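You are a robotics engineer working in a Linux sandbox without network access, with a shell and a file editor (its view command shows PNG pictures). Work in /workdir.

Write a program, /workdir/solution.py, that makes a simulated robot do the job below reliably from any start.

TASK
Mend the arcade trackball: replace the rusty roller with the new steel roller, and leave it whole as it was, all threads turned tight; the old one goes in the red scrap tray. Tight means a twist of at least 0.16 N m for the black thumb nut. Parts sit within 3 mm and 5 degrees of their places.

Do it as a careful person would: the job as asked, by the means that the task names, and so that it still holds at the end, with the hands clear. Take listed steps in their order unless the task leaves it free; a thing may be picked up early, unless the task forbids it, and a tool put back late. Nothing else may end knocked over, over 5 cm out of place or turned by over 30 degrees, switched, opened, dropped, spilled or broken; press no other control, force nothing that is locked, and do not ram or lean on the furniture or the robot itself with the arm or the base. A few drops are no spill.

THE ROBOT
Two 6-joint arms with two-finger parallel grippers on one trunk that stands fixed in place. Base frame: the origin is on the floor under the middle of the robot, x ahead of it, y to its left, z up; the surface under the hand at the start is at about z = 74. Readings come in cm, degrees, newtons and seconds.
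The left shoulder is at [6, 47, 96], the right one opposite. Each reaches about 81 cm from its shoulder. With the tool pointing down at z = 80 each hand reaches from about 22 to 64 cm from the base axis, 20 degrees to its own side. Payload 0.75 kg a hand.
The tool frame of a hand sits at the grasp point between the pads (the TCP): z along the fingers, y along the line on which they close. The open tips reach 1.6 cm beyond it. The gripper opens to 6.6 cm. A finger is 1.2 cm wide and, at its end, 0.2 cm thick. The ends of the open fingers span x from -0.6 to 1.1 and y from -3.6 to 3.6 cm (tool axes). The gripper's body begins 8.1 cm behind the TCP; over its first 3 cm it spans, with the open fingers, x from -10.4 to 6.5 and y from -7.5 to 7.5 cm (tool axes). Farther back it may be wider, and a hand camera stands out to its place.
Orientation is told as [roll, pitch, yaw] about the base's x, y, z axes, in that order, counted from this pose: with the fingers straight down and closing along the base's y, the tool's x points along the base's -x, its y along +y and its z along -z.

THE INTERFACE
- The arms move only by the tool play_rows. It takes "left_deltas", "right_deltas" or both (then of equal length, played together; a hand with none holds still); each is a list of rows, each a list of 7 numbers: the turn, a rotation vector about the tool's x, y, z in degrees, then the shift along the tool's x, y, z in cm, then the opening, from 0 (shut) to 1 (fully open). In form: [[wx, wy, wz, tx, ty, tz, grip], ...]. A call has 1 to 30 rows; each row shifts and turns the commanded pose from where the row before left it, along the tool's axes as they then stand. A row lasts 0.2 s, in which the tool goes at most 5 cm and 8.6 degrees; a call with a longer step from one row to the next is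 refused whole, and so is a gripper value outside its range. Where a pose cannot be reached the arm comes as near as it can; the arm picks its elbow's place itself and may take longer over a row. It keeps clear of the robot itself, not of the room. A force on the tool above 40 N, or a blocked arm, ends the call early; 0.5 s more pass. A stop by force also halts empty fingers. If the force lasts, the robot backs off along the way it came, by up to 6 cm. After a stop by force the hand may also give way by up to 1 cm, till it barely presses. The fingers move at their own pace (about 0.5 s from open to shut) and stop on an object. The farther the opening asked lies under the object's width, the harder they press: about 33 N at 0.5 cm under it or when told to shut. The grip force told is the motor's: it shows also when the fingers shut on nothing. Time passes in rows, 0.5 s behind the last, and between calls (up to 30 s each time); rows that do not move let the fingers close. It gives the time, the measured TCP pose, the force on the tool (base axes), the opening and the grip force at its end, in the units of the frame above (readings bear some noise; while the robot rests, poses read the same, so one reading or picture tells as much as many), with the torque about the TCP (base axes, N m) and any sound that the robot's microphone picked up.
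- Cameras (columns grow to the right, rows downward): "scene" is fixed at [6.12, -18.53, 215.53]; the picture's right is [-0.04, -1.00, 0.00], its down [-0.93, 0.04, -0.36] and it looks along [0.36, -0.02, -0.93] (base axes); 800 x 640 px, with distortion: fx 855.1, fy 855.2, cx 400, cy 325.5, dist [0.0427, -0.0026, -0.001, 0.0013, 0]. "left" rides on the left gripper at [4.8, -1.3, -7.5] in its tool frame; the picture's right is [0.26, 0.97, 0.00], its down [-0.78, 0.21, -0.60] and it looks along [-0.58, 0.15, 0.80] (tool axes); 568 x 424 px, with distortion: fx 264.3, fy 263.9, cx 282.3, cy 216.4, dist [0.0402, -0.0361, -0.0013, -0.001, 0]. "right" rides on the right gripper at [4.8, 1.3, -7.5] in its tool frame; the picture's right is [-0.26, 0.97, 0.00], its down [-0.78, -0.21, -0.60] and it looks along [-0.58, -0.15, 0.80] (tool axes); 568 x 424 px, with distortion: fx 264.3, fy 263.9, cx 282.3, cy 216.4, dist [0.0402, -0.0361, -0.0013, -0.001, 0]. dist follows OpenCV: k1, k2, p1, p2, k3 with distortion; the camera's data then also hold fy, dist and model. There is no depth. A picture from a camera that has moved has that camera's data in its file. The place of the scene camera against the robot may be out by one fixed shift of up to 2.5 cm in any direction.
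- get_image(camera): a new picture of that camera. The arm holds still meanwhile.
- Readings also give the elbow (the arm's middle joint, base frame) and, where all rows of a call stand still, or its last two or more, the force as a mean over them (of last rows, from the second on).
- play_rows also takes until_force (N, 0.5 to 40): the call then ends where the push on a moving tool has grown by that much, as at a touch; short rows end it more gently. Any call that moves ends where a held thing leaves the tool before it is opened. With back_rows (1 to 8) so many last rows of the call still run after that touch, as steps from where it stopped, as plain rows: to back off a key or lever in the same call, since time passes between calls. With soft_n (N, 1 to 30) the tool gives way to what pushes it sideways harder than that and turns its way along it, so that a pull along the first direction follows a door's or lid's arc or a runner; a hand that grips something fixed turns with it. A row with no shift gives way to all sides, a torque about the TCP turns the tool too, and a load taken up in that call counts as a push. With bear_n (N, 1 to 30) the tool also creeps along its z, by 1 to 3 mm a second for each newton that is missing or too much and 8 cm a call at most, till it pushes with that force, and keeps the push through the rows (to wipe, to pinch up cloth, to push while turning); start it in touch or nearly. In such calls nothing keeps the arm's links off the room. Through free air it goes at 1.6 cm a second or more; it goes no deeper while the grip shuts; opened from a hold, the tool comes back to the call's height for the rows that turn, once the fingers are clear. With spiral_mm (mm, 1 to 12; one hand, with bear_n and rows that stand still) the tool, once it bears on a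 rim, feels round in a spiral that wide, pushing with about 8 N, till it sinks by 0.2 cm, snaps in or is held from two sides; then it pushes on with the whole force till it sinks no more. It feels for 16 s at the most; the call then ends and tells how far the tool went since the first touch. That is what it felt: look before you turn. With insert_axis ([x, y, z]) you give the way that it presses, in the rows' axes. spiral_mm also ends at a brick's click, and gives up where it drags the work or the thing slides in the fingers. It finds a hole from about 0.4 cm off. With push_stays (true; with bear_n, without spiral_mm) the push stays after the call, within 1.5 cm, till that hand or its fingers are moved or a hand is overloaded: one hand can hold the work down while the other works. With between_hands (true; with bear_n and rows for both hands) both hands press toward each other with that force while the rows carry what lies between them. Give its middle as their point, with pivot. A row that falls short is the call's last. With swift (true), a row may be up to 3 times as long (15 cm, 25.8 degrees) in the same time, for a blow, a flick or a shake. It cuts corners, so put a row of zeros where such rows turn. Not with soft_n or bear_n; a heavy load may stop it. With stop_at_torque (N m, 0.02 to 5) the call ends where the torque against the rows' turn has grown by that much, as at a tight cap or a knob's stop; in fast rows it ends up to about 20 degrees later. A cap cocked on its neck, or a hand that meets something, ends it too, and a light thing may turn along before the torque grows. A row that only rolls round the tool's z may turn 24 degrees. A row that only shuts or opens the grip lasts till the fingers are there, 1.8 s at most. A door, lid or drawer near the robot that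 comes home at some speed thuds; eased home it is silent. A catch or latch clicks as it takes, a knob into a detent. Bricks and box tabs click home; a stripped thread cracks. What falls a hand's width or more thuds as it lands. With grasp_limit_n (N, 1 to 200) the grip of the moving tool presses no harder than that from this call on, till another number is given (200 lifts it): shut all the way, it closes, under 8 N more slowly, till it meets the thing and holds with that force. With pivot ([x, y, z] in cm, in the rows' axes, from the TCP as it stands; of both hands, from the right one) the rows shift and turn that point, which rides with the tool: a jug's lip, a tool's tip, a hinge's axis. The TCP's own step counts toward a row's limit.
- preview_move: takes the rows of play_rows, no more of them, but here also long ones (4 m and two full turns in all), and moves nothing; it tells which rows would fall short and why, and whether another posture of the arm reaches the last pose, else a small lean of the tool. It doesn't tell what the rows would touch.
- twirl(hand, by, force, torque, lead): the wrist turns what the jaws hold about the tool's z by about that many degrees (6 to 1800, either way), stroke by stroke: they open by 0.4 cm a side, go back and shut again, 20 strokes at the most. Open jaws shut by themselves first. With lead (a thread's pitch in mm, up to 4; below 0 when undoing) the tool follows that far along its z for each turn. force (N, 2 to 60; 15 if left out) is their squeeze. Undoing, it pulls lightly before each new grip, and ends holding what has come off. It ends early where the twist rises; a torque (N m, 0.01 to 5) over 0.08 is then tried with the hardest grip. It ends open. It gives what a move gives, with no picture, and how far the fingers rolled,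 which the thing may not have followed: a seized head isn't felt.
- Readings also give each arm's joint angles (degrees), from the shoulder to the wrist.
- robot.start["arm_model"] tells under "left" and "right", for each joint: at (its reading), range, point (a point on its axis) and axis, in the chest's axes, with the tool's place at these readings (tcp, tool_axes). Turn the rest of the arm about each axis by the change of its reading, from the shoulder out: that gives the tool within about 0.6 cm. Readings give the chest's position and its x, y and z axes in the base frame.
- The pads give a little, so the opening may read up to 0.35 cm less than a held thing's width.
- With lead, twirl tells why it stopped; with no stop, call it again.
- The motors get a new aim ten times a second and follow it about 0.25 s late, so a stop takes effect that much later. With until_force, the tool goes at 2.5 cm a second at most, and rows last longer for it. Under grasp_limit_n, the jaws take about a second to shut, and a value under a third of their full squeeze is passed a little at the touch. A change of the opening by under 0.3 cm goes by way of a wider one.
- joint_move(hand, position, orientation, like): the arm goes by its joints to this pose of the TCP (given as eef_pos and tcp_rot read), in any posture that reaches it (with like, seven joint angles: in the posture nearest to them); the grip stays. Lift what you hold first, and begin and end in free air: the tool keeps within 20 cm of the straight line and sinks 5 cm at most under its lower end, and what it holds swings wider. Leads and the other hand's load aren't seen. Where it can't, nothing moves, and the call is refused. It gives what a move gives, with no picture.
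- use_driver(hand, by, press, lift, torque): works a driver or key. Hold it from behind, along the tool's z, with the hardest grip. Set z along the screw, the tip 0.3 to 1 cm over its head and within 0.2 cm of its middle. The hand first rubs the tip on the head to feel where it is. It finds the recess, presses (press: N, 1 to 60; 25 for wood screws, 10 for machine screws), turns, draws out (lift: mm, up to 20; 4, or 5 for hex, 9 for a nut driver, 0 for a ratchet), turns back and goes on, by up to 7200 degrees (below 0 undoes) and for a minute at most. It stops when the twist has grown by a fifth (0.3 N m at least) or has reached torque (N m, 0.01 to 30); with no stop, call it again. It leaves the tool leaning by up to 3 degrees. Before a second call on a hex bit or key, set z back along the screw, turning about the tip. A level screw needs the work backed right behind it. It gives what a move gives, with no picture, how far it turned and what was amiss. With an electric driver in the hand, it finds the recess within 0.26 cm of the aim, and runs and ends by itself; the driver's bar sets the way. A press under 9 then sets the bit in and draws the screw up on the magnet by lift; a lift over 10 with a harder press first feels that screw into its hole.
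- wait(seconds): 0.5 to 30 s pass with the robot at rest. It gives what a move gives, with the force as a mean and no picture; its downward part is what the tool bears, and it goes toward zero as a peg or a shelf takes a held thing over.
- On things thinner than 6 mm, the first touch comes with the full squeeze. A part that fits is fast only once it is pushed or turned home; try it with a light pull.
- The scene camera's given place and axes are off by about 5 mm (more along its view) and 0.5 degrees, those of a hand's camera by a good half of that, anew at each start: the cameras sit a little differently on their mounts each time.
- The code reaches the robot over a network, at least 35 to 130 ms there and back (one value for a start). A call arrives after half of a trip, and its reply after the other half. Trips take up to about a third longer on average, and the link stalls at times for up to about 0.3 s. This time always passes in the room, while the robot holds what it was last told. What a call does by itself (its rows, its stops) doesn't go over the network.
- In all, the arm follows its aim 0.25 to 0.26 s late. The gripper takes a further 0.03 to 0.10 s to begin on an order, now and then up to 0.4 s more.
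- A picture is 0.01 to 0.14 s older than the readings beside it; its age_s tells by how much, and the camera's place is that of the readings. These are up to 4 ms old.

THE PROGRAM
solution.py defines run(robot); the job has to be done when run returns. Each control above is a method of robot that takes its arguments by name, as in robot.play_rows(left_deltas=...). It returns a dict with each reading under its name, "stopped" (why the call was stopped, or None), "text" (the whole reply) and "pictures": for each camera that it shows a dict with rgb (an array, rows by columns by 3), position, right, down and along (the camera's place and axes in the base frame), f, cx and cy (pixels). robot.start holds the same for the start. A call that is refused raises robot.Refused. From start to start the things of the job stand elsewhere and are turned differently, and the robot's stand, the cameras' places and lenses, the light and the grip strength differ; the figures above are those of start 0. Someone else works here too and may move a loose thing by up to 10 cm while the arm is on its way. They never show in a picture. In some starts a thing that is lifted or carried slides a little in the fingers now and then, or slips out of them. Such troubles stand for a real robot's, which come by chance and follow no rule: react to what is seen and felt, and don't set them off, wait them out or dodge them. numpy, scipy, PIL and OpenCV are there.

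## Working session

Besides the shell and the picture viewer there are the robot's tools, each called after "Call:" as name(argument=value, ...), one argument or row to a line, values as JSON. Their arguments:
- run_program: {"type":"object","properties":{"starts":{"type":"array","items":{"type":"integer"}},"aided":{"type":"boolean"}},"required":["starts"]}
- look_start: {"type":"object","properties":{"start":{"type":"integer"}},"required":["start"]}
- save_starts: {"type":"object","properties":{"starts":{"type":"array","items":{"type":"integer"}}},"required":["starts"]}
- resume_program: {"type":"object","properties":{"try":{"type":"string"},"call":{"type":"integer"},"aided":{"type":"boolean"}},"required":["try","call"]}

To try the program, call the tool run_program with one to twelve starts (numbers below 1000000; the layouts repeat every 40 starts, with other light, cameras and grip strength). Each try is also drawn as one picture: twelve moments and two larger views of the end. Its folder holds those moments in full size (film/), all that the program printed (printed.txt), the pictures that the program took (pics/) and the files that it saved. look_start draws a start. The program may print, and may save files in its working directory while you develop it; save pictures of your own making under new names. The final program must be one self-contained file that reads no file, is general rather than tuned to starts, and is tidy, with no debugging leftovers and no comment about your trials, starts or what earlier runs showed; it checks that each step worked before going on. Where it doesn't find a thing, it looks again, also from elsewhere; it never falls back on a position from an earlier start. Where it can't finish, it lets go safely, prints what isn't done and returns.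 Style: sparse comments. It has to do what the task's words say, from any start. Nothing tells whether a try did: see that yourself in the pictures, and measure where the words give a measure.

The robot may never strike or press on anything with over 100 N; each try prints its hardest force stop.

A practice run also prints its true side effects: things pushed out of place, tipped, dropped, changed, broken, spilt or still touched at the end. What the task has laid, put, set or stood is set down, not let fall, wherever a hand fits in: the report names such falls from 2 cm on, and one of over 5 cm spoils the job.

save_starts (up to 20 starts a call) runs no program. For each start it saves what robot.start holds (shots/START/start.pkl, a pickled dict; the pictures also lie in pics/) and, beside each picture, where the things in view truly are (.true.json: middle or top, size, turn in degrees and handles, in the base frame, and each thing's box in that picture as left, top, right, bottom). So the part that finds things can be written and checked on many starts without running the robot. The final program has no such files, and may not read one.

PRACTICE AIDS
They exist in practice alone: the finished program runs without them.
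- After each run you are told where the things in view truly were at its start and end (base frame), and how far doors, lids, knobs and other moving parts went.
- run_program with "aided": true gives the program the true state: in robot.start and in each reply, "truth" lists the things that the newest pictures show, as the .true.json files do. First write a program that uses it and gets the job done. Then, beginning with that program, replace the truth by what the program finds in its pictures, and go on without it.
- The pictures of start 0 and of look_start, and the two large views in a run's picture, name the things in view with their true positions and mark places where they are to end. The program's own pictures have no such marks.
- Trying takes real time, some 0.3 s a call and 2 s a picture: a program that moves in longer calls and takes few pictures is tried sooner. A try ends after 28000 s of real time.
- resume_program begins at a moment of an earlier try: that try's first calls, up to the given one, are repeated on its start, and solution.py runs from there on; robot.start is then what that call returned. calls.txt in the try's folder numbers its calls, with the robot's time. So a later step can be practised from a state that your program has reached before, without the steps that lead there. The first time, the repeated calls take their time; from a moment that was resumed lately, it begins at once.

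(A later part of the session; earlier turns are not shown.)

```bash
cd /workdir; cat dev/hooks.py dev/m20.py dev/mk.py dev/ed.py; cat dev/dbg.py; cat dev/t1.py
```

```text
def wrap_method(cls, name, after=None, before=None):
    f = getattr(cls, name)
    def g(self, *a, **k):
        old = TAG[0]
        if before: before(self, *a, **k)
        try: out = f(self, *a, **k)
        finally: TAG[0] = old
        if after: after(self, out, *a, **k)
        return out
    setattr(cls, name, g)
def err(thing, pose=None):
    T = true_pose(thing.name)
    if T is None: return ''
    P = thing.pose if pose is None else pose
    d = (P - T)[:3, 3]
    ang = '' if thing.name in ('ball', 'thumb nut', 'ball rest') else ' y%.0f' % wrap(heading(P[:3, 0]) - heading(T[:3, 0]))
    tilt = np.degrees(np.arcsin(P[2, 0])) if 'roller' in thing.name else np.degrees(np.arccos(min(P[2, 2], 1)))
    return f"err{d}{ang} t{tilt:.0f}/{TRUTH[NAMES[thing.name]]['tilt'] if thing.name in NAMES else ''}"
SHARES = []
_fit = fit_part
def fit_part(*a, **k):
    out = _fit(*a, **k); SHARES.append(round(out[1], 2)); return out
def shares():
    s = ' '.join('%.2f' % x for x in SHARES); SHARES.clear(); return s
def tag(t):
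    TAG[0] = t; SHARES.clear()
def P(*a): print(NCALL[0], *a)
def felt(arm): return f"w{arm.width} F{arm.reply[arm.side + '_contact_force']} tz{arm.reply[arm.side + '_wrist_torque'][2]}"
JOB = []
wrap_method(Bench, '__init__', lambda s, o, *a: JOB.append(s))
def notes(s, view):
    view.rec['notes'] = view.notes = {t.name: t.pose for t in JOB[0].things}; view.notes['load'] = s.load and s.load.name
wrap_method(Arm, 'look', notes)
wrap_method(Bench, 'scene', lambda s, v, *a: (v.rec.update(T=v.T), notes(s.right, v)))
wrap_method(Arm, 'fit_to_edges', lambda s, o, v, *a: len(v) > 3 and P('cal', s.side, '%.2f' % o))
wrap_method(Bench, 'inspect', lambda s, o, t, g: P('  inspect', t.name, shares(), o and (t.pose[:3, 3], err(t))), lambda s, t, g: tag('inspect ' + t.name))
wrap_method(Bench, 'track', lambda s, o, t, v: P('    track', t.name, shares(), err(t)), lambda s, t, v: SHARES.clear())
wrap_method(Bench, 'check_hold', lambda s, o, a, v: P('    hold', a.load.name, shares()[:4], gap(a.hold, HOLD[0]), err(a.load)), lambda s, a, v: (SHARES.clear(), HOLD.__setitem__(0, a.hold)))
HOLD = [None]
wrap_method(Bench, 'choose', lambda s, o, t, *c: (t is not s.nut or len(c) > 1) and P('  choose', t.name, o[0].side, ['%.0f' % x.ravel()[sum(c).argmin()] for x in c], ['%.0f' % x.min() for x in c]))
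wrap_method(Bench, 'reach_for', None, lambda s, a, t, *r: tag('reach ' + t.name))
wrap_method(Bench, 'pick', lambda s, o, a, t, h: P('  picked', t.name, felt(a), 'lean %.0f roll %.0f' % (norm(a.attitude(a.pose)[0]), a.attitude(a.pose)[1])))
wrap_method(Bench, 'hover', None, lambda s, a, *r: tag('hover ' + a.load.name))
wrap_method(Bench, 'release', None, lambda s, a, *r: a.load and P('  release', a.load.name, felt(a), a.load.pose[:3, 3]))
STROKES = []
def sw(s, o, *a, **k):
    if k.get('touching', True): STROKES.append('%d' % round(100 * s.arm.torque) + ('(%.2f %.2f %.2f F%.0f)' % (*((s.arm.pose @ s.arm.hold) - s.nut.pose)[:3, 3], s.arm.reply[s.arm.side + '_contact_force'][2]) if len(a) > 1 else ''))
wrap_method(Swivel, 'to', sw)
def nut_truth():
    N, C = true_pose('thumb nut'), true_pose('cover')
    return '' if N is None else f"nut{apply(inv(C @ Cover.nut_seat), N[:3, 3])} y{TRUTH['black thumb nut']['yaw']:.0f} t{TRUTH['black thumb nut']['tilt']} cover{gap(C, HOME)[2:5]}"
def strokes(s, a, *r):
    if STROKES: P('  twist', *STROKES, 'turns %.2f' % s.turns, 'Fz', a.reply[a.side + '_contact_force'][2], nut_truth()); STROKES.clear()
wrap_method(Job, 'release', None, strokes)
FITS = []
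wrap_method(Bench, 'fit', lambda s, o, t, v, *a: FITS.append((apply(inv(o[0]) @ v[0].hand, PINCH)[2], o[1], v[0].hand[2, 3], s.working.reply[s.working.side + '_contact_force'][2])))
wrap_method(Job, 'comes_free', lambda s, o, a: P('  pull', o, 'gap %.2f->%.2f share %.2f %.2f z %.2f->%.2f F %.0f->%.0f' % tuple(np.transpose(FITS[-2:]).ravel()), nut_truth()), strokes)
def verdict():
    H = true_pose('housing')
    if H is None: return
    J = JOB[0]
    print('END housing', gap(H, HOME)[2:5], *[f"{n} {gap(true_pose(n), H @ s)[2 if n in ('cover', 'new roller') else 3:]}" for n, s in (('new roller', Housing.roller_seats[0]), ('ball', Housing.ball_seat), ('cover', Housing.cover_seat), ('thumb nut', Housing.cover_seat @ Cover.nut_seat))])

import time, traceback, zlib
_run = run
_steps = Job.steps
T0 = time.time()
def snapshot(job, k):
    d = dict(poses={t.name: t.pose for t in job.things + [job.board]}, bare=np.packbits(job.chart.bare), job={n: getattr(job, n) for n in ('turns', 'empty_seat', 'scene_camera')},
             arms={a.side: {n: v for n, v in vars(a).items() if n not in ('robot', 'reply', 'load')} for a in job.arms},
             assembly=[t.name for t in job.assembly], working=job.working and job.working.side, truth=dict(TRUTH), n=NCALL[0], k=k)
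    open(f'state_{k}_{NCALL[0]}.bin', 'wb').write(zlib.compress(pickle.dumps(d)))
def steps(job):
    def timed(k, f):
        f(); P('t %.0f sim %.0f' % (time.time() - T0, job.right.reply['time'])); snapshot(job, k + 1)
    return [(n, lambda k=k, f=f: timed(k, f)) for k, (n, f) in enumerate(_steps(job))][STEPS]
STEPS = slice(None)
Job.steps = steps
def run(robot):
    robot = Spy(robot)
    try: _run(robot)
    except Exception: print(traceback.format_exc()[-900:])
    dump(JOB[0].arms)
    print(' ' * 1500); print(*NOTES, sep='\n'); verdict()
    print('calls', NCALL[0], 'pics', len(LOG), 'real %.0f cpu %.0f' % (time.time() - T0, time.process_time()), 'sim', JOB[0].right.reply['time'])
NOTES = []
import builtins
def print(*a, **k):
    if a and str(a[0]).startswith(('Trying', 'Stopped', 'The hands', 'Traceback', '  !')): NOTES.append(f'[{NCALL[0]}] ' + ' '.join(map(str, a))[:200])
    builtins.print(*a, **k)
import sys, glob, pickle, base64
main = sys.argv[1]
s = ''.join(open(f).read() for f in sorted(glob.glob('src/[a-z]_*.py'))) + open('dev/dbg.py').read() + open('dev/t1.py').read() + open('dev/hooks.py').read()
if len(sys.argv) > 2:
    L = pickle.load(open(sorted(glob.glob(f'runs/{sys.argv[2]}*/log.pkl'), key=len)[0], 'rb'))
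    st = dict(arms=L['arms'], model=L['start']['arm_model'], extra=L.get('extra'))
    s += f"\nimport base64\nSTATE = pickle.loads(base64.b64decode({base64.b64encode(pickle.dumps(st))!r}))\n"
    s += '''
def resume(robot):
    robot.start.setdefault('arm_model', STATE['model'])
    arms = Arm(robot, 'right'), Arm(robot, 'left')
    for a in arms:
        for k, v in STATE['arms'][a.side].items(): setattr(a, k, v)
        a.opening = 0 if robot.start[a.side + '_grasp_force'] > 3 else a.width
    return arms
'''
open('solution.py', 'w').write(s + open(f'dev/{main}.py').read())
def sub(f, a, b):
    s=open(f).read(); assert s.count(a)==1, (f,a,s.count(a)); open(f,'w').write(s.replace(a,b))
def between(f, a, b, new):
    s=open(f).read(); i=s.index(a); j=s.index(b,i+1) if b else len(s); open(f,'w').write(s[:i]+new+s[j:])
A,B,C,D,E,F=['/workdir/src/'+n+'.py' for n in 'a_geom b_parts c_vision d_arm e_bench f_job'.split()]


# ---- dev only
import pickle
np.set_printoptions(precision=2, suppress=True, linewidth=200)
LOG = []
TAG = ['']
TRUTH = {}
def note_truth(r):
    for t in r.get('truth') or []:
        if 'centre' in t: TRUTH[t['name']] = t
class Spy:
    def __init__(self, robot):
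        self.r = robot; self.start = robot.start; self.Refused = robot.Refused; self.n = 0; note_truth(robot.start)
    def __getattr__(self, name):
        def call(**k):
            out = getattr(self.r, name)(**k); self.n += 1; note_truth(out); NCALL[0] = self.n
            odd = [l for l in out['text'].split('\n') if not l.startswith(('time', 'left_', 'right_', 'chest', 'taken', 'head')) and 'joints allow' not in l and 'stops so far' not in l]
            if odd: print('  !', self.n, odd)
            return out
        return call
NCALL = [0]
_vinit = View.__init__
def _init(self, picture):
    _vinit(self, picture)
    self.rec = dict(tag=TAG[0], n=NCALL[0], lens={k: x for k, x in picture.items() if k != 'rgb'}, png=cv2.imencode('.png', self.rgb)[1], T=self.T, q=None, width=None, blind=cv2.imencode('.png', self.blind)[1], truth=dict(TRUTH))
    LOG.append(self.rec)
View.__init__ = _init
def dump(arms=(), extra=None):
    pickle.dump(dict(views=LOG, extra=extra, arms={a.side: dict(base=a.base, errors=a.errors, mount=a.mount) for a in arms}, start={k: v for k, v in arms[0].robot.start.items() if k != 'pictures'}), open('log.pkl', 'wb'))

def tr(*names):
    return ' | '.join(f"{' '.join(n.split()[::len(n.split())-1 or 1])} {t['centre']} y{t['yaw']} t{t['tilt']}" for n, t in TRUTH.items() if any(k in n for k in names))

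NAMES = {'scrap tray': 'red scrap tray', 'housing': 'arcade trackball housing', 'cover': 'cream trackball cover', 'ball': 'large yellow ball', 'thumb nut': 'black thumb nut', 'rusty roller': 'rusty roller', 'new roller': 'new steel roller'}
def true_pose(name, truth=None):
    truth = TRUTH if truth is None else truth
    if name == 'ball rest': return flat((9, -18.4, 0))
    if NAMES.get(name) not in truth or 'blue work board' not in truth: return None
    b = truth['blue work board']['centre']; O = np.array([b[0] - 7.5, b[1], 74.8])
    t = truth[NAMES[name]]; c = t['centre'] - O
    if 'roller' in name:
        tilt = 0 if c[2] > 1.4 else 5.2
        return flat(c, t['yaw']) @ frame(R=turn(Y * -tilt)) @ frame(X * -.3)
    if name == 'scrap tray': return flat(c * [1, 1, 0], t['yaw'] + 90)
    if name == 'housing': return flat(c * [1, 1, 0], t['yaw'] + 90) @ frame(X * -.85)
    if name == 'cover': return flat(c, t['yaw'] + 90) @ frame((-.85, 0, .61))
    return flat(c)
_place = Arm.place_camera
def _pc(self, view):
    view.side, view.hand = self.side, self.pose_of(view.q)
    _place(self, view)
    view.rec.update(T=view.T, q=view.q, width=view.width, side=view.side, hand=view.hand, blind=cv2.imencode('.png', view.blind)[1])
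    return view
Arm.place_camera = _pc
def show(arm, tag, goal=None):
    r = arm.reply
    print(NCALL[0], tag, 'miss', None if goal is None else gap(goal, arm.pose), 'lead', arm.aim - arm.q, 'w', arm.width, 'F', r[arm.side + '_contact_force'], r[arm.side + '_wrist_torque'])
```

```bash
cd /workdir; ls runs/038_start72; cat runs/038_start72/printed.txt | tail -20; tail -5 runs/038_start72/calls.txt | cut -c1-300; echo ------; grep -v track runs/038_start38/printed.txt | cut -c1-250 | tail -60
```

```text
calls.txt
film
film.png
pics
printed.txt
solution.py
state_1_87.bin
31 cal right 0.84
59 cal left 0.89
68   inspect scrap tray 0.47 0.45 0.76 0.76 0.42 0.18 0.34 0.12 (array([ 1.39, 31.14, -0.  ]), 'err[-0.11  0.14 -0.  ] y0 t0/0')
78   inspect ball rest 0.76 0.76 0.76 0.77 0.06 0.04 0.06 0.05 (array([  8.95, -18.48,   0.  ]), 'err[-0.05 -0.08  0.  ] t0/')
87   inspect new roller 0.63 0.22 0.70 0.63 0.28 0.18 0.19 0.16 (array([ -5.29, -22.77,   0.67]), 'err[ 0.02 -0.04 -0.  ] y1 t0/0')
87 t 141 sim 162
Done: find the parts
90     track cover 0.90 0.90 err[ 0.07  0.04 -0.01] y0 t0/0
96     track cover 0.83 0.84 err[ 0.09  0.03 -0.01] y-0 t0/0
103 183.2 s play_rows
104 184.4 s play_rows
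105 185.6 s play_rows
106 187.4 s play_rows
107 188.8 s play_rows
------
501     hold ball 0.97 [-0.    0.08 -0.01 -0.01 -0.01  0.01] err[-0.02  0.08  0.04] t0/1
504     hold ball 0.98 [ 0.01  0.3   0.   -0.   -0.    0.  ] err[-0.   -0.01  0.07] t0/1
507   release ball w5.57 F[1.8, 0.6, 0.5] tz-0.04 [  9.   -18.48   3.27]
518   inspect ball 1.00 1.00 1.00 1.00 0.02 0.02 0.04 0.03 (array([  9.  , -18.49,   3.12]), 'err[0.   0.01 0.02] t1/1')
518 t 740 sim 869
Done: take out the ball
527   inspect housing 0.79 0.79 0.79 0.54 0.70 0.32 0.05 0.05 (array([0.11, 0.02, 0.  ]), 'err[-0.04  0.02  0.  ] y-0 t0/0')
527   choose rusty roller right ['7', '1'] ['1', '1']
544   picked rusty roller w1.29 F[0.9, 1.7, -3.1] tz0.0 lean 5 roll 43
547     hold rusty roller 0.79 [ 0.01 -3.34  0.14  0.02  0.01  0.02] err[0.02 0.08 0.1 ] y-0 t2/8
  ! 548 ["right hand out of reach, approached as far as the arm can: row 2 (row 2: the arm would meet the robot's body; short by 0.5 cm and 1.0 degrees)"]
Trying again, because the right arm stopped short: out of reach.
557   inspect scrap tray 0.27 0.29 0.25 0.14 0.17 0.03 0.08 0.04 None
586   inspect scrap tray 0.27 0.27 0.27 0.17 0.02 0.02 0.05 0.01 None
595   inspect scrap tray 0.09 0.01 0.25 0.06 0.08 0.07 0.05 0.01 None
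  ! 602 ['right hand out of reach, approached as far as the arm can: row 11 (row 11: joint 2 at its end (1 is at the shoulder); short by 0.5 cm and 6.0 degrees)']
Trying again, because the right arm stopped short: out of reach.
611   inspect scrap tray 0.34 0.33 0.19 0.10 0.12 0.07 0.07 0.08 None
640   inspect scrap tray 0.38 0.29 0.13 0.04 0.05 0.05 0.05 0.03 None
649   inspect scrap tray 0.21 0.03 0.13 0.04 0.09 0.06 0.05 0.01 None
  ! 656 ['right hand out of reach, approached as far as the arm can: row 10 (row 10: joint 2 at its end (1 is at the shoulder); short by 0.4 cm and 3.0 degrees)']
Trying again, because the right arm stopped short: out of reach.
665   inspect scrap tray 0.35 0.32 0.30 0.29 0.14 0.01 0.19 0.10 None
694   inspect scrap tray 0.29 0.30 0.15 0.06 0.05 0.03 0.27 0.21 None
703   inspect scrap tray 0.20 0.02 0.25 0.12 0.10 0.05 0.03 0.11 None
  ! 710 ['right hand out of reach, approached as far as the arm can: row 9 (row 9: joint 2 at its end (1 is at the shoulder); short by 0.3 cm and 3.0 degrees)']
Trying again, because the right arm stopped short: out of reach.
719   inspect scrap tray 0.25 0.27 0.25 0.18 0.02 0.03 0.11 0.05 None
748   inspect scrap tray 0.36 0.28 0.13 0.05 0.08 0.05 0.04 0.04 None
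757   inspect scrap tray 0.13 0.01 0.22 0.16 0.12 0.11 0.28 0.19 None
  ! 764 ['right hand out of reach, approached as far as the arm can: row 11 (row 11: joint 2 at its end (1 is at the shoulder); short by 0.4 cm and 6.0 degrees)']
Trying again, because the right arm stopped short: out of reach.
773   inspect scrap tray 0.26 0.27 0.16 0.07 0.14 0.16 0.11 0.09 None
802   inspect scrap tray 0.37 0.30 0.25 0.09 0.12 0.12 0.21 0.26 None
811   inspect scrap tray 0.17 0.02 0.10 0.03 0.27 0.26 0.04 0.03 None
820   inspect scrap tray 0.16 0.16 0.16 0.15 0.28 0.28 0.11 0.11 None
  ! 823 ['right hand out of reach, approached as far as the arm can: row 2 (row 2: joint 2 at its end (1 is at the shoulder); short by 1.3 cm and 4.0 degrees)']
Trying again, because the right arm stopped short: out of reach.
832   inspect scrap tray 0.31 0.33 0.16 0.15 0.14 0.07 0.13 0.09 None
  ! 853 ['stopped in row 10 (right hand): the held thing left the tool; the commanded pose is now the measured one']
Trying again, because the rusty roller slipped out of the fingers.
Stopped, because 7 tries with the rusty roller failed. Not done: put the rusty roller in the scrap tray; seat the new roller; seat the ball; seat the cover; screw the thumb nut tight
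                                                                                                                                                                                                                                                          
[548]   ! 548 ["right hand out of reach, approached as far as the arm can: row 2 (row 2: the arm would meet the robot's body; short by 0.5 cm and 1.0 degrees)"]
[548] Trying again, because the right arm stopped short: out of reach.
[602]   ! 602 ['right hand out of reach, approached as far as the arm can: row 11 (row 11: joint 2 at its end (1 is at the shoulder); short by 0.5 cm and 6.0 degrees)']
[602] Trying again, because the right arm stopped short: out of reach.
[656]   ! 656 ['right hand out of reach, approached as far as the arm can: row 10 (row 10: joint 2 at its end (1 is at the shoulder); short by 0.4 cm and 3.0 degrees)']
[656] Trying again, because the right arm stopped short: out of reach.
[710]   ! 710 ['right hand out of reach, approached as far as the arm can: row 9 (row 9: joint 2 at its end (1 is at the shoulder); short by 0.3 cm and 3.0 degrees)']
[710] Trying again, because the right arm stopped short: out of reach.
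[764]   ! 764 ['right hand out of reach, approached as far as the arm can: row 11 (row 11: joint 2 at its end (1 is at the shoulder); short by 0.4 cm and 6.0 degrees)']
[764] Trying again, because the right arm stopped short: out of reach.
[823]   ! 823 ['right hand out of reach, approached as far as the arm can: row 2 (row 2: joint 2 at its end (1 is at the shoulder); short by 1.3 cm and 4.0 degrees)']
[823] Trying again, because the right arm stopped short: out of reach.
[853]   ! 853 ['stopped in row 10 (right hand): the held thing left the tool; the commanded pose is now the measured one']
[853] Trying again, because the rusty roller slipped out of the fingers.
[853] Stopped, because 7 tries with the rusty roller failed. Not done: put the rusty roller in the scrap tray; seat the new roller; seat the ball; seat the cover; screw the thumb nut tight
END housing [0.   0.15 0.  ] new roller [-112.91    7.33  -22.52   -1.43] ball [  8.85 -18.5   -1.7 ] cover [  0.   -17.2   -0.1   -4.59] thumb nut [  0.25 -10.9   -6.5 ]
calls 856 pics 176 real 1306 cpu 41 sim 1435.8
```

```bash
cd /workdir; cat dev/fake.py; cat dev/o.py
```

```text
"""kinematic stand-in: checks planning only. usage: fake.py start..."""
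exec(open('/workdir/dev/o.py').read())
import json, types
BARE = np.load('/workdir/pics/bare_032_start8.npy') | np.load('/workdir/pics/bare_032_start37.npy')
OUT = []; STAT = {}
def drive(self, path, rest=1, touching=False, **o):
    if not np.all(np.abs(np.diff([self.goal, *path], axis=0)) < 30): raise Stuck('no smooth way')
    for q in path:
        m = min((q - self.limits[:, 0]).min(), (self.limits[:, 1] - q).min())
        if m < STAT['limit'][0]: STAT["limit"] = (int(m), int(np.argmin(np.minimum(q - self.limits[:, 0], self.limits[:, 1] - q))), STAT['step'])
        STAT['rows'] += 1
    if path: self.q = self.goal = self.aim = path[-1]
    self.support = 0; self.torque = 0.4 if JOB.turns < .3 and STAT['step'] == 8 else 0
    self.width = self.opening if self.opening > 0 else WIDTH[0]
    self.check_load()
Arm.drive = drive
Arm.look = lambda self: types.SimpleNamespace(outline=lambda *a: ([],))
Bench.track = lambda *a: True
Bench.check_hold = lambda *a: None
def find(self, thing, guesses=None):
    point = thing.pose[:3, 3]; arm = self.nearest(point)
    return [self.look_at(arm, point, 13 + thing.shapes[0].half.max(), roll) for roll in (70, 0, -70)]
Bench.find = find
WIDTH = [0]
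_reach = Bench.reach_for
def reach_for(self, arm, thing, *a):
    WIDTH[0] = thing.width; return _reach(self, arm, thing, *a)
Bench.reach_for = reach_for
_choose = Bench.choose
def choose(self, t, *c):
    o = _choose(self, t, *c)
    if t is not self.nut or len(c) > 1: OUT.append(f"{t.name.split()[t is self.nut]}:{o[0].side[0]}" + '/'.join('%.0f' % x.ravel()[sum(c).argmin()] for x in c))
    return o
Bench.choose = choose
_spot = Bench.free_spot
def free_spot(self, *a, **k):
    o = _spot(self, *a, **k); OUT.append('@%.0f,%.0f' % tuple(o[:2, 3])); return o
Bench.free_spot = free_spot
def comes_free(self, arm):
    if STAT['step'] == 1:
        self.unmount(self.nut); arm.load = self.nut; return True
    return False
Job.comes_free = comes_free
def colour_at(views, colour, points): return np.array([points[:, 0].mean() < 0], float)
def setup(n, seed=0):
    global JOB
    start = pickle.load(open(f'/workdir/shots/{n}/start.pkl', 'rb'))
    truth = {t['name']: t for f in glob.glob(f'/workdir/shots/{n}/pics/*true.json') for t in json.load(open(f))['things'] if 'centre' in t}
    JOB = J = Job(types.SimpleNamespace(start=start))
    b = truth['blue work board']['centre']; rng = np.random.default_rng(seed * 100 + n)
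    for a in J.arms: a.base = frame(-np.array([b[0] - 7.5, b[1], 74.8])); a.errors = rng.normal(size=18) * ERROR_SPREAD * np.r_[[.4] * 3, [.8] * 3, [.3] * 12] * (seed > 0)
    J.housing.pose = HOME; J.mount(J.ball, J.housing, Housing.ball_seat); J.mount(J.cover, J.housing, Housing.cover_seat); J.mount(J.nut, J.cover, Cover.nut_seat)
    J.board.pose = flat((7.5, 0, 0)); J.tray.pose = flat((1.5, 31, 0)); J.ring.pose = flat((9, -18.5, 0)); J.new.pose = true_pose('new roller', truth)
    J.chart = Chart(J.ground); J.chart.mark(BARE.ravel())
    for t in (J.housing, J.tray, J.ring, J.new):
        if t.pose is not None: J.chart.add_thing(t)
    OUT.clear(); STAT.update(limit=(99,), rows=0, step=0)
    return J
if __name__ == '__main__':
    seed = int(sys.argv[1])
    for n in map(int, sys.argv[2:]):
        J = setup(n, seed); t0 = time.time()
        if J.new.pose is None: print(n, 'roller hidden'); continue
        p = '(%.0f,%.0f,%.1f,y%.0f)' % (*J.new.pose[:3, 3], heading(J.new.pose[:3, 0]))
        try:
            for a in J.arms: J.park(a)
            J.find(J.new)
            for STAT['step'], (name, f) in list(enumerate(J.steps()))[1:]: f()
            J.clear_hands()
        except Stuck as e: OUT.append('STUCK ' + str(e))
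        print(n, p, *OUT, STAT['limit'], STAT['rows'], flush=True)
import glob, pickle, sys, time
for _f in sorted(glob.glob('/workdir/src/[a-z]_*.py')): exec(compile(open(_f).read(), _f, 'exec'))
np.set_printoptions(precision=2, suppress=True, linewidth=200)
def load(run, which=None):
    L = pickle.load(open(sorted(glob.glob(f'/workdir/runs/{run}*/log.pkl'), key=len)[0], 'rb'))
    views = []
    for i, d in enumerate(L['views']):
        if which is not None and not (which(i, d) if callable(which) else i in which): continue
        v = View(dict(d['lens'], rgb=cv2.imdecode(d['png'], 1)))
        v.T, v.q, v.width, v.truth, v.n, v.tag, v.i, v.notes = d['T'], d['q'], d['width'], d['truth'], d['n'], d['tag'], i, d.get('notes')
        v.run = run; v.blind = cv2.imdecode(d['blind'], 0); v.hand = d.get('hand'); v.side = d.get('side')
        views.append(v)
    load.L = L
    return views
def ortho(v, origin, u, w, ur, wr, s=60, T=np.eye(4), grid=True):
    """picture of the plane origin + a*u + b*w; a to the right, b up"""
    a, b = np.meshgrid(np.arange(ur[0], ur[1], 1 / s), np.arange(wr[1], wr[0], -1 / s))
    px = v.project(apply(T, np.array(origin, float) + a[..., None] * u + b[..., None] * w)).astype(np.float32)
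    im = cv2.remap(v.rgb, px, None, cv2.INTER_CUBIC)
    im = (255 * (im / 255) ** .6).astype(np.uint8)[..., ::-1].copy()
    if grid:
        for k in range(int(np.ceil(ur[0])), int(ur[1]) + 1):
            for m in range(int(np.ceil(wr[0])), int(wr[1]) + 1):
                cv2.drawMarker(im, (int((k - ur[0]) * s), int((wr[1] - m) * s)), (0, 255, 0), 0, 5)
            cv2.putText(im, str(k), (int((k - ur[0]) * s) - 5, 12), 0, .4, (255, 0, 255))
        for m in range(int(np.ceil(wr[0])), int(wr[1]) + 1): cv2.putText(im, str(m), (2, int((wr[1] - m) * s) + 4), 0, .4, (255, 0, 255))
    return im
def tile(ims, cols, name='m'):
    h, w = max(i.shape[0] for i in ims), max(i.shape[1] for i in ims)
    out = np.zeros(((len(ims) + cols - 1) // cols * h, cols * w, 3), np.uint8)
    for k, i in enumerate(ims): out[k // cols * h:k // cols * h + i.shape[0], k % cols * w:k % cols * w + i.shape[1]] = i
    cv2.imwrite(f'/workdir/pics/{name}.png', out)
def big(v, s=1.5, gamma=.7):
    im = cv2.resize((255 * (v.rgb / 255) ** gamma).astype(np.uint8)[..., ::-1], None, fx=s, fy=s, interpolation=cv2.INTER_CUBIC)
    cv2.putText(im, f'{getattr(v, "i", "")} n{getattr(v, "n", "")} {getattr(v, "tag", "")}', (3, 14), 0, .5, (255, 0, 255))
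    return im
def dots(im, px, s, col=(0, 255, 0), r=1):
    for p in np.clip(np.reshape(px, (-1, 2)), -999, 9999): cv2.circle(im, tuple((((p + .5) * s - .5) * 8).astype(int).tolist()), int(r * 8), col, -1, cv2.LINE_AA, 3)
    return im
def tri(*obs):
    A, b = np.zeros((3, 3)), np.zeros(3)
    for v, px in obs:
        o = v.T[:3, 3]; d = unit(v.at_height(px, -50) - o); M = np.eye(3) - np.outer(d, d); A += M; b += M @ o
    return np.linalg.solve(A, b)
exec('NAMES =' + open('/workdir/dev/dbg.py').read().split('NAMES =')[1].split('_place =')[0])
def crop(v, p, half=70, s=2.5, px=(), gamma=.8):
    im = big(v, s, gamma)
    for q, col in px: dots(im, q, s, col)
    c = np.clip(v.project(p), half, np.array(v.rgb.shape[1::-1]) - half)
    x, y = ((c - half) * s).astype(int); im = im[y:y + int(2 * half * s), x:x + int(2 * half * s)].copy()
    cv2.putText(im, f'{getattr(v, "run", "")} {v.i}', (3, 14), 0, .5, (255, 0, 255))
    return im

THINGS = {t.name: t for t in (Tray(), Ring(), Housing(), Cover(), Ball(), Nut(), Roller('rusty roller', 'rust'), Roller('new roller', 'steel'), Roller('sound roller', 'steel'))}
def bodies_of(v): return [(THINGS[n].shapes, T) for n, T in v.notes.items() if n != 'load' and T is not None]
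def overlay(v, name, T=None, s=1.5, reach=3, im=None):
    th = THINGS[name]; T = v.notes[name] if T is None else T
    im = big(v, s) if im is None else im
    dots(im, v.project(apply(T, v.outline(th.shapes, T, bodies_of(v))[0])), s, (0, 0, 255), 1.3)
    return dots(im, v.edges(th.shapes, T, reach, bodies_of(v))[1], s, (0, 255, 0), 1.1)
import json
def shot(n, cam='scene'):
    s = pickle.load(open(f'/workdir/shots/{n}/start.pkl', 'rb'))
    v = View(s['pictures'][cam]); v.i = n; v.run = cam
    v.truth = {t['name']: t for f in glob.glob(f'/workdir/shots/{n}/pics/*true.json') for t in json.load(open(f))['things'] if 'centre' in t}
    b = v.truth['blue work board']['centre']; v.origin = np.array([b[0] - 7.5, b[1], 74.8])
    return v
```

```bash
cd /workdir; dmesg 2>/dev/null | tail -5; cat /sys/fs/cgroup/memory.events 2>/dev/null; cat /sys/fs/cgroup/memory.peak /sys/fs/cgroup/memory.max 2>/dev/null; ls -la --time-style=full-iso runs/038_start72 runs/038_start72/film | head -40; ls -la --time-style=full-iso runs/038_start*/printed.txt; df -h /workdir /tmp; du -sh runs; free -m; ps aux | head -20
```

```text
runs/038_start72:
total 1276
drwxr-xr-x  4 agent agent    4096 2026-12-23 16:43:49.545524364 +0000 .
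drwxr-xr-x 69 agent agent    4096 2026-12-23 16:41:22.001518971 +0000 ..
-rw-r--r--  1 agent agent    2189 1970-01-01 00:00:00.000000000 +0000 calls.txt
drwxr-xr-x  2 agent agent    4096 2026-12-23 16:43:49.529524363 +0000 film
-rw-r--r--  1 agent agent 1191654 1970-01-01 00:00:00.000000000 +0000 film.png
drwxr-xr-x  2 agent agent    4096 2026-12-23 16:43:15.640533394 +0000 pics
-rw-r--r--  1 agent agent     582 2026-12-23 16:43:15.725523128 +0000 printed.txt
-rw-r--r--  1 agent agent   78131 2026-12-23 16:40:45.848748012 +0000 solution.py
-rw-r--r--  1 agent agent    6585 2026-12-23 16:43:07.254980594 +0000 state_1_87.bin

runs/038_start72/film:
total 2448
drwxr-xr-x 2 agent agent   4096 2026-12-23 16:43:49.529524363 +0000 .
drwxr-xr-x 4 agent agent   4096 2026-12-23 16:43:49.545524364 +0000 ..
-rw-r--r-- 1 agent agent 206950 1970-01-01 00:00:00.000000000 +0000 00_0s.png
-rw-r--r-- 1 agent agent 207519 1970-01-01 00:00:00.000000000 +0000 01_12s.png
-rw-r--r-- 1 agent agent 209683 1970-01-01 00:00:00.000000000 +0000 02_23s.png
-rw-r--r-- 1 agent agent 207814 1970-01-01 00:00:00.000000000 +0000 03_39s.png
-rw-r--r-- 1 agent agent 209549 1970-01-01 00:00:00.000000000 +0000 04_50s.png
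-rw-r--r-- 1 agent agent 208561 1970-01-01 00:00:00.000000000 +0000 05_70s.png
-rw-r--r-- 1 agent agent 208437 1970-01-01 00:00:00.000000000 +0000 06_81s.png
-rw-r--r-- 1 agent agent 202529 1970-01-01 00:00:00.000000000 +0000 07_98s.png
-rw-r--r-- 1 agent agent 196842 1970-01-01 00:00:00.000000000 +0000 08_114s.png
-rw-r--r-- 1 agent agent 205975 1970-01-01 00:00:00.000000000 +0000 09_139s.png
-rw-r--r-- 1 agent agent 204477 1970-01-01 00:00:00.000000000 +0000 10_161s.png
-rw-r--r-- 1 agent agent 205732 1970-01-01 00:00:00.000000000 +0000 11_189s.png
-rw-r--r-- 1 agent agent 13154 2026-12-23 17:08:29.765578465 +0000 runs/038_start13/printed.txt
-rw-r--r-- 1 agent agent 12809 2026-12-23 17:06:30.413574102 +0000 runs/038_start22/printed.txt
-rw-r--r-- 1 agent agent 12380 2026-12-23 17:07:33.777576418 +0000 runs/038_start23/printed.txt
-rw-r--r-- 1 agent agent 13798 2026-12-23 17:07:29.729576270 +0000 runs/038_start36/printed.txt
-rw-r--r-- 1 agent agent 11299 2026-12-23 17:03:07.077566671 +0000 runs/038_start38/printed.txt
-rw-r--r-- 1 agent agent 13011 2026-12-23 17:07:54.373577171 +0000 runs/038_start58/printed.txt
-rw-r--r-- 1 agent agent 13516 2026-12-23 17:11:12.317584406 +0000 runs/038_start60/printed.txt
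-rw-r--r-- 1 agent agent   582 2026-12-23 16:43:15.725523128 +0000 runs/038_start72/printed.txt
Filesystem      Size  Used Avail Use% Mounted on
/dev/vda        252G  4.2G   78G   6% /
/dev/vda        252G  4.2G   78G   6% /
2.1G	runs
               total        used        free      shared  buff/cache   available
Mem:            3987         341        3677          13         185        3646
Swap:              0           0           0
USER       PID %CPU %MEM    VSZ   RSS TTY      STAT START   TIME COMMAND
root         1  0.4  0.3  66132 13552 ?        S<Ll 11:08   1:28 /process_api --firecracker-init --addr 0.0.0.0:2024 --max-ws-buffer-size 32768 --block-local-connections --log-vsock-port 5002 --control-vsock-port 5001 --listen-vsock-port 2024 --tcp-readiness-only --auth-required
root         2  0.0  0.0      0     0 ?        S    11:08   0:00 [kthreadd]
root         3  0.0  0.0      0     0 ?        S    11:08   0:00 [pool_workqueue_release]
root         4  0.0  0.0      0     0 ?        I<   11:08   0:00 [kworker/R-rcu_gp]
root         5  0.0  0.0      0     0 ?        I<   11:08   0:00 [kworker/R-sync_wq]
root         6  0.0  0.0      0     0 ?        I<   11:08   0:00 [kworker/R-kvfree_rcu_reclaim]
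root         7  0.0  0.0      0     0 ?        I<   11:08   0:00 [kworker/R-slub_flushwq]
root         8  0.0  0.0      0     0 ?        I<   11:08   0:00 [kworker/R-netns]
root        10  0.0  0.0      0     0 ?        I<   11:08   0:00 [kworker/0:0H-events_highpri]
root        12  0.0  0.0      0     0 ?        I    11:08   0:00 [kworker/u8:0-events_unbound]
root        13  0.0  0.0      0     0 ?        I<   11:08   0:00 [kworker/R-mm_percpu_wq]
root        14  0.0  0.0      0     0 ?        S    11:08   0:00 [ksoftirqd/0]
root        15  0.0  0.0      0     0 ?        I    11:08   0:02 [rcu_preempt]
root        16  0.0  0.0      0     0 ?        S    11:08   0:00 [rcu_exp_par_gp_kthread_worker/0]
root        17  0.0  0.0      0     0 ?        S    11:08   0:00 [rcu_exp_gp_kthread_worker]
root        18  0.0  0.0      0     0 ?        S    11:08   0:00 [migration/0]
root        19  0.0  0.0      0     0 ?        I<   11:08   0:00 [kworker/R-vmap_drain]
root        20  0.0  0.0      0     0 ?        I<   11:08   0:00 [kworker/R-vmap_drain_helpers]
root        21  0.0  0.0      0     0 ?        S    11:08   0:00 [cpuhp/0]
```

View /workdir/runs/038_start38/film.png

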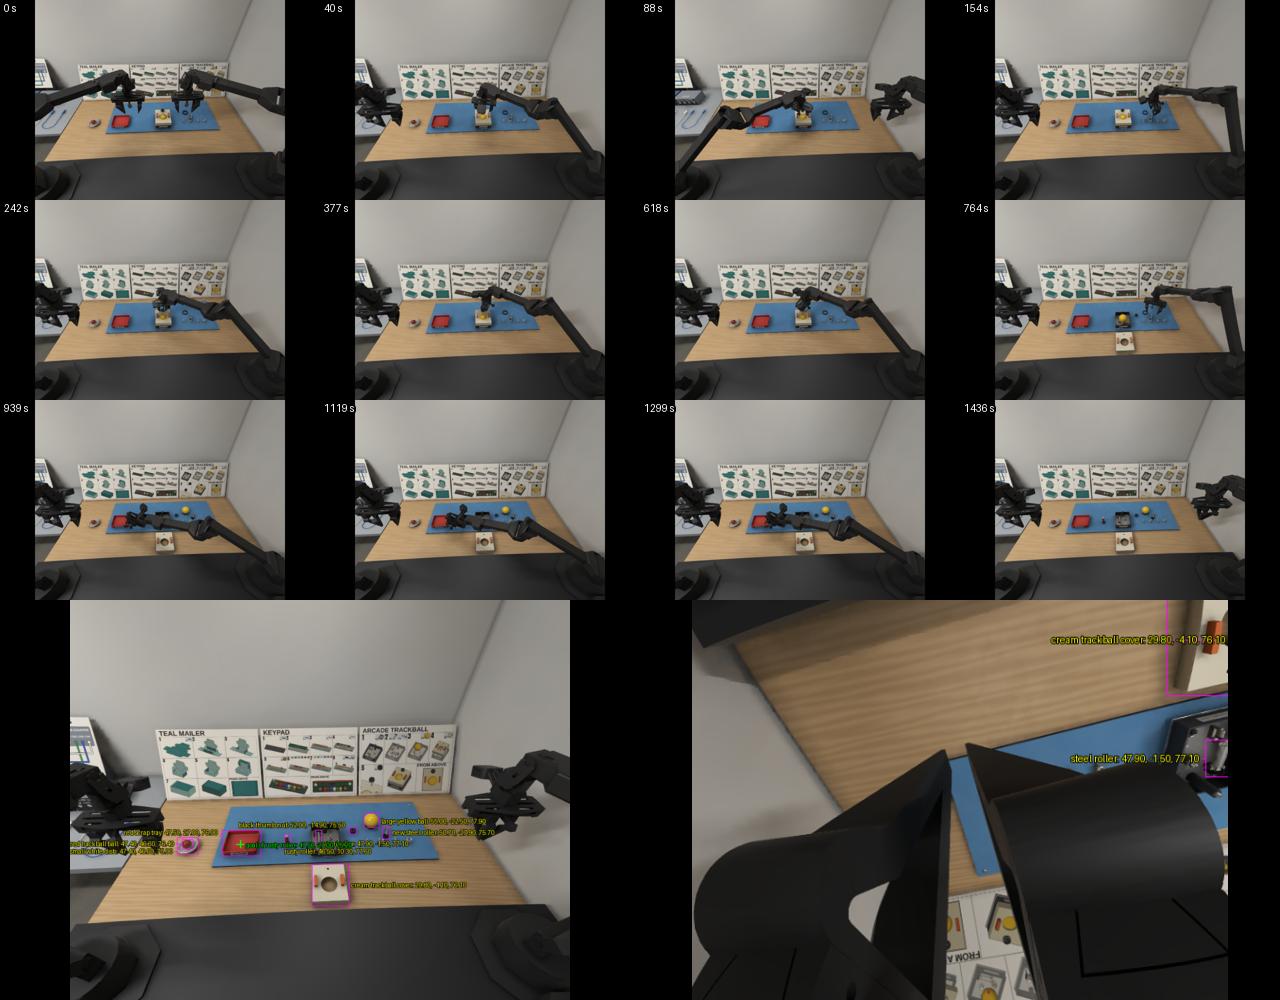

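```bash
cd /workdir; for s in 22 58; do echo == $s; grep -n -B8 -A8 "cover is not where" runs/038_start$s/printed.txt | head -18 | cut -c1-200; done; echo == 36; grep -n -B8 -A25 "fingers missed" runs/038_start36/printed.txt | head -36 | cut -c1-200; echo == 8;  grep -n -B6 -A8 "not where" runs/032_start8/printed.txt | head -16 | cut -c1-200
```

```text
== 22
99-642   release ball w5.57 F[-3.3, -3.2, 0.0] tz-0.03 [ 0.   -0.07  4.91]
100-653   inspect ball 0.93 0.92 0.92 0.29 0.09 0.09 0.10 0.10 (array([0.07, 0.03, 4.79]), 'err[ 0.07  0.03 -0.01] t1/3')
101-653     track housing 0.89 0.88 err[ 0.03 -0.    0.  ] y-0 t0/0
102-653 t 889 sim 1075
103-Done: seat the ball
104-662   inspect housing 0.86 0.86 0.86 0.86 0.77 0.77 0.06 0.07 (array([ 0.08, -0.03,  0.  ]), 'err[ 0.03 -0.03  0.  ] y-0 t0/0')
105-662   choose cover right ['0', '1'] ['0', '1']
106-665     track cover 0.00 0.00 err[-4.89 -1.48  0.03] y-0 t0/0
107:Trying again, because the cover is not where it was.
108-676   inspect housing 0.88 0.88 0.88 0.88 0.80 0.80 0.33 0.31 (array([ 0.07, -0.03,  0.  ]), 'err[ 0.02 -0.03  0.  ] y-0 t0/0')
109-694   inspect cover 0.04 0.03 0.90 0.90 0.87 0.87 0.43 0.34 0.88 0.88 0.88 0.88 0.85 0.83 (array([ 13.81, -28.48,   2.74]), 'err[-0.04  0.02  0.03] y0 t0/0')
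110-694   choose cover right ['0', '1'] ['0', '1']
111-697     track cover 0.87 0.87 err[-0.02  0.01  0.03] y0 t0/0
112-705     track cover 0.91 0.92 err[-0.02  0.04  0.03] y0 t0/0
113-712   picked cover w0.91 F[0.4, -0.1, -3.7] tz-0.04 lean 0 roll -6
114-716     hold cover 0.92 [-0.07  0.33  0.15  0.   -0.02 -0.01] err[-0.01 -0.    0.01] y0 t0/1
115-722     hold cover 0.91 [ 0.04  0.07  0.05  0.   -0.   -0.  ] err[0.03 0.07 0.03] y-0 t0/0
--
== 58
99-642   release ball w5.58 F[-1.0, -0.8, -0.4] tz-0.03 [-0.   -0.05  4.9 ]
100-653   inspect ball 0.96 0.94 0.96 0.37 0.11 0.10 0.14 0.10 (array([0.04, 0.01, 4.76]), 'err[ 0.04  0.01 -0.04] t1/3')
101-653     track housing 0.90 0.90 err[ 0.04  0.01 -0.  ] y0 t0/0
102-653 t 914 sim 1089
103-Done: seat the ball
104-662   inspect housing 0.86 0.86 0.86 0.86 0.06 0.05 0.08 0.07 (array([ 0.08,  0.  , -0.  ]), 'err[ 0.03  0.   -0.  ] y0 t0/0')
105-662   choose cover right ['0', '1'] ['0', '1']
106-665     track cover 0.05 0.05 err[-5.93  1.81  0.  ] y-1 t0/0
107:Trying again, because the cover is not where it was.
108-676   inspect housing 0.86 0.86 0.87 0.86 0.79 0.45 0.08 0.07 (array([ 0.08,  0.01, -0.  ]), 'err[ 0.03  0.01 -0.  ] y0 t0/0')
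109-694   inspect cover 0.04 0.04 0.98 0.97 0.92 0.92 0.92 0.91 0.92 0.92 0.87 0.88 (array([ 14.93, -31.86,   2.72]), 'err[-0.02 -0.05  0.01] y-0 t0/0')
110-694   choose cover right ['0', '1'] ['0', '1']
111-697     track cover 0.88 0.88 err[-0.05 -0.05  0.01] y-0 t0/0
112-703     track cover 0.90 0.90 err[-0.05 -0.07  0.01] y-0 t0/0
113-715   picked cover w0.92 F[-0.1, -0.6, -3.3] tz0.0 lean 0 roll -1
114-719     hold cover 0.95 [-0.02  0.15 -0.07  0.02  0.08  0.01] err[-0.07  0.04  0.03] y-0 t1/1
115-727     hold cover 0.94 [ 0.03 -0.   -0.02  0.   -0.    0.  ] err[-0.07  0.03  0.02] y-0 t0/0
--
== 36
74-537   inspect rusty roller 0.68 0.68 0.67 0.69 0.40 0.28 (array([ 1.51, 31.07,  1.22]), 'err[ 0.01  0.07 -0.05] y-0 t5/9')
75-537     track scrap tray 0.88 0.88 err[-0.01  0.04 -0.  ] y0 t0/0
76-537 t 754 sim 804
77-Done: put the rusty roller in the scrap tray
78-547   inspect housing 0.84 0.84 0.84 0.84 0.05 0.05 0.10 0.08 (array([ 0.09, -0.08, -0.  ]), 'err[-0.06 -0.08 -0.  ] y-0 t0/0')
79-547   choose new roller right ['69', '39'] ['69', '1']
80-550     track new roller 0.79 0.79 err[-0.01 -0.   -0.  ] y0 t5/9
81-555     track new roller 0.75 0.76 err[ 0.02 -0.05 -0.  ] y1 t5/9
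82:Trying again, because the fingers missed the new roller.
83-570   inspect housing 0.40 0.40 0.85 0.86 0.76 0.76 0.35 0.35 (array([-1.36, -0.12, -0.  ]), 'err[-0.01 -0.09 -0.  ] y0 t0/0')
84-579   inspect new roller 0.69 0.68 0.68 0.68 0.16 0.15 0.26 0.14 (array([11.6 ,  6.72,  0.92]), 'err[0.   0.04 0.05] y1 t5/14')
85-579   choose new roller right ['51', '39'] ['51', '1']
86-582     track new roller 0.69 0.69 err[-0.01  0.02  0.05] y1 t5/14
87-588     track new roller 0.63 0.62 err[-0.    0.02  0.05] y1 t5/14
88-594   picked new roller w1.27 F[3.4, 3.6, -3.7] tz-0.01 lean 25 roll -143
89-597     hold new roller 0.80 [-0.03 -0.9  -0.05 -0.04  0.01  0.05] err[ 0.02 -0.07 -0.06] y-0 t6/28
90-602     hold new roller 0.59 [-0.12 -0.93  0.22 -0.01 -0.01  0.04] err[-0.01 -0.07 -0.14] y-0 t6/29
91-609   release new roller w1.27 F[-4.1, -2.9, 2.4] tz-0.03 [-11.95   8.99   0.09]
92-621   inspect new roller 0.66 0.42 0.64 0.64 0.24 0.27 0.35 0.19 (array([-12.29,   9.08,  -0.08]), 'err[ 0.01  0.08 -0.16] y0 t6/9')
93-621   choose new roller right ['3', '8'] ['3', '1']
94-625     track new roller 0.64 0.64 err[ 0.06  0.03 -0.16] y0 t6/9
95-631     track new roller 0.60 0.60 err[ 0.04  0.01 -0.16] y0 t6/9
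96-636   picked new roller w1.27 F[-0.1, -0.8, -3.8] tz-0.03 lean 1 roll 31
97-639     hold new roller 0.65 [-0.   -1.3  -0.17  0.   -0.09 -0.01] err[-0.    0.08 -0.13] y0 t-2/5
98-639     track housing 0.78 0.78 err[ 0.   -0.04  0.  ] y-0 t0/0
99-648     hold new roller 0.66 [ 0.02 -0.17  0.07 -0.01 -0.   -0.01] err[ 0.   -0.03 -0.03] y-0 t0/5
100-648     track housing 0.71 0.71 err[-0.05 -0.07  0.  ] y-0 t0/0
101-652   release new roller w1.27 F[-2.0, -2.5, 1.3] tz-0.01 [-3.84 -1.73  2.46]
102-663   inspect new roller 0.71 0.71 0.24 0.19 0.21 0.23 0.21 0.29 (array([-3.83, -1.66,  2.28]), 'err[-0.02  0.04 -0.02] y0 t-1/7')
103-663     track housing 0.76 0.75 err[-0.04 -0.07 -0.  ] y-0 t0/0
104-663 t 928 sim 1093
105-Done: seat the new roller
106-672   inspect housing 0.85 0.85 0.85 0.85 0.79 0.78 0.22 0.09 (array([-1.38, -0.11, -0.  ]), 'err[-0.03 -0.08 -0.  ] y0 t0/0')
107-672   choose ball right ['0', '0'] ['0', '0']
--
158-1034     track cover 0.87 0.87 err[-0.06 -0.02 -0.01] y0 t0/0
== 8
64-496   choose rusty roller left ['4', '3'] ['1', '3']
65-500     track rusty roller 0.81 0.84 err[0.05 0.08 0.05] y-1 t5/9
66-507     track rusty roller 0.85 0.84 err[0.08 0.07 0.05] y-1 t5/9
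67-513   picked rusty roller w1.28 F[2.7, -4.8, -3.2] tz0.02 lean 1 roll 145
68-516     hold rusty roller 0.81 [ 0.04 -0.42  0.18 -0.    0.02 -0.02] err[ 0.04  0.02 -0.  ] y-0 t5/9
69-516     track scrap tray 0.40 0.41 err[ 0.05  0.05 -0.  ] y0 t0/0
70:Trying again, because the scrap tray is not where it was.
71-525   inspect scrap tray 0.63 0.63 0.63 0.62 0.32 0.01 0.30 0.16 (array([ 1.56, 31.02, -0.  ]), 'err[ 0.06  0.02 -0.  ] y-0 t0/0')
72-529     hold rusty roller 0.79 [ 0.01  0.   -0.05  0.    0.   -0.02] err[0.06 0.1  0.06] y-0 t5/10
73-529     track scrap tray 0.44 0.45 err[ 0.04  0.14 -0.  ] y1 t0/0
74-540     hold rusty roller 0.80 [ 0.01 -0.01  0.12  0.   -0.01 -0.02] err[0.08 0.1  0.06] y0 t5/9
75-540     track scrap tray 0.38 0.45 err[ 0.13  0.05 -0.  ] y0 t0/0
76-548   release rusty roller w1.28 F[1.7, -1.2, 4.6] tz0.0 [ 1.65 31.07  1.36]
77-559   inspect rusty roller 0.61 0.60 0.61 0.65 (array([ 1.59, 31.09,  1.21]), 'err[-0.01  0.09 -0.07] y-0 t5/9')
78-559     track scrap tray 0.54 0.54 err[ 0.06  0.06 -0.  ] y-0 t0/0
```

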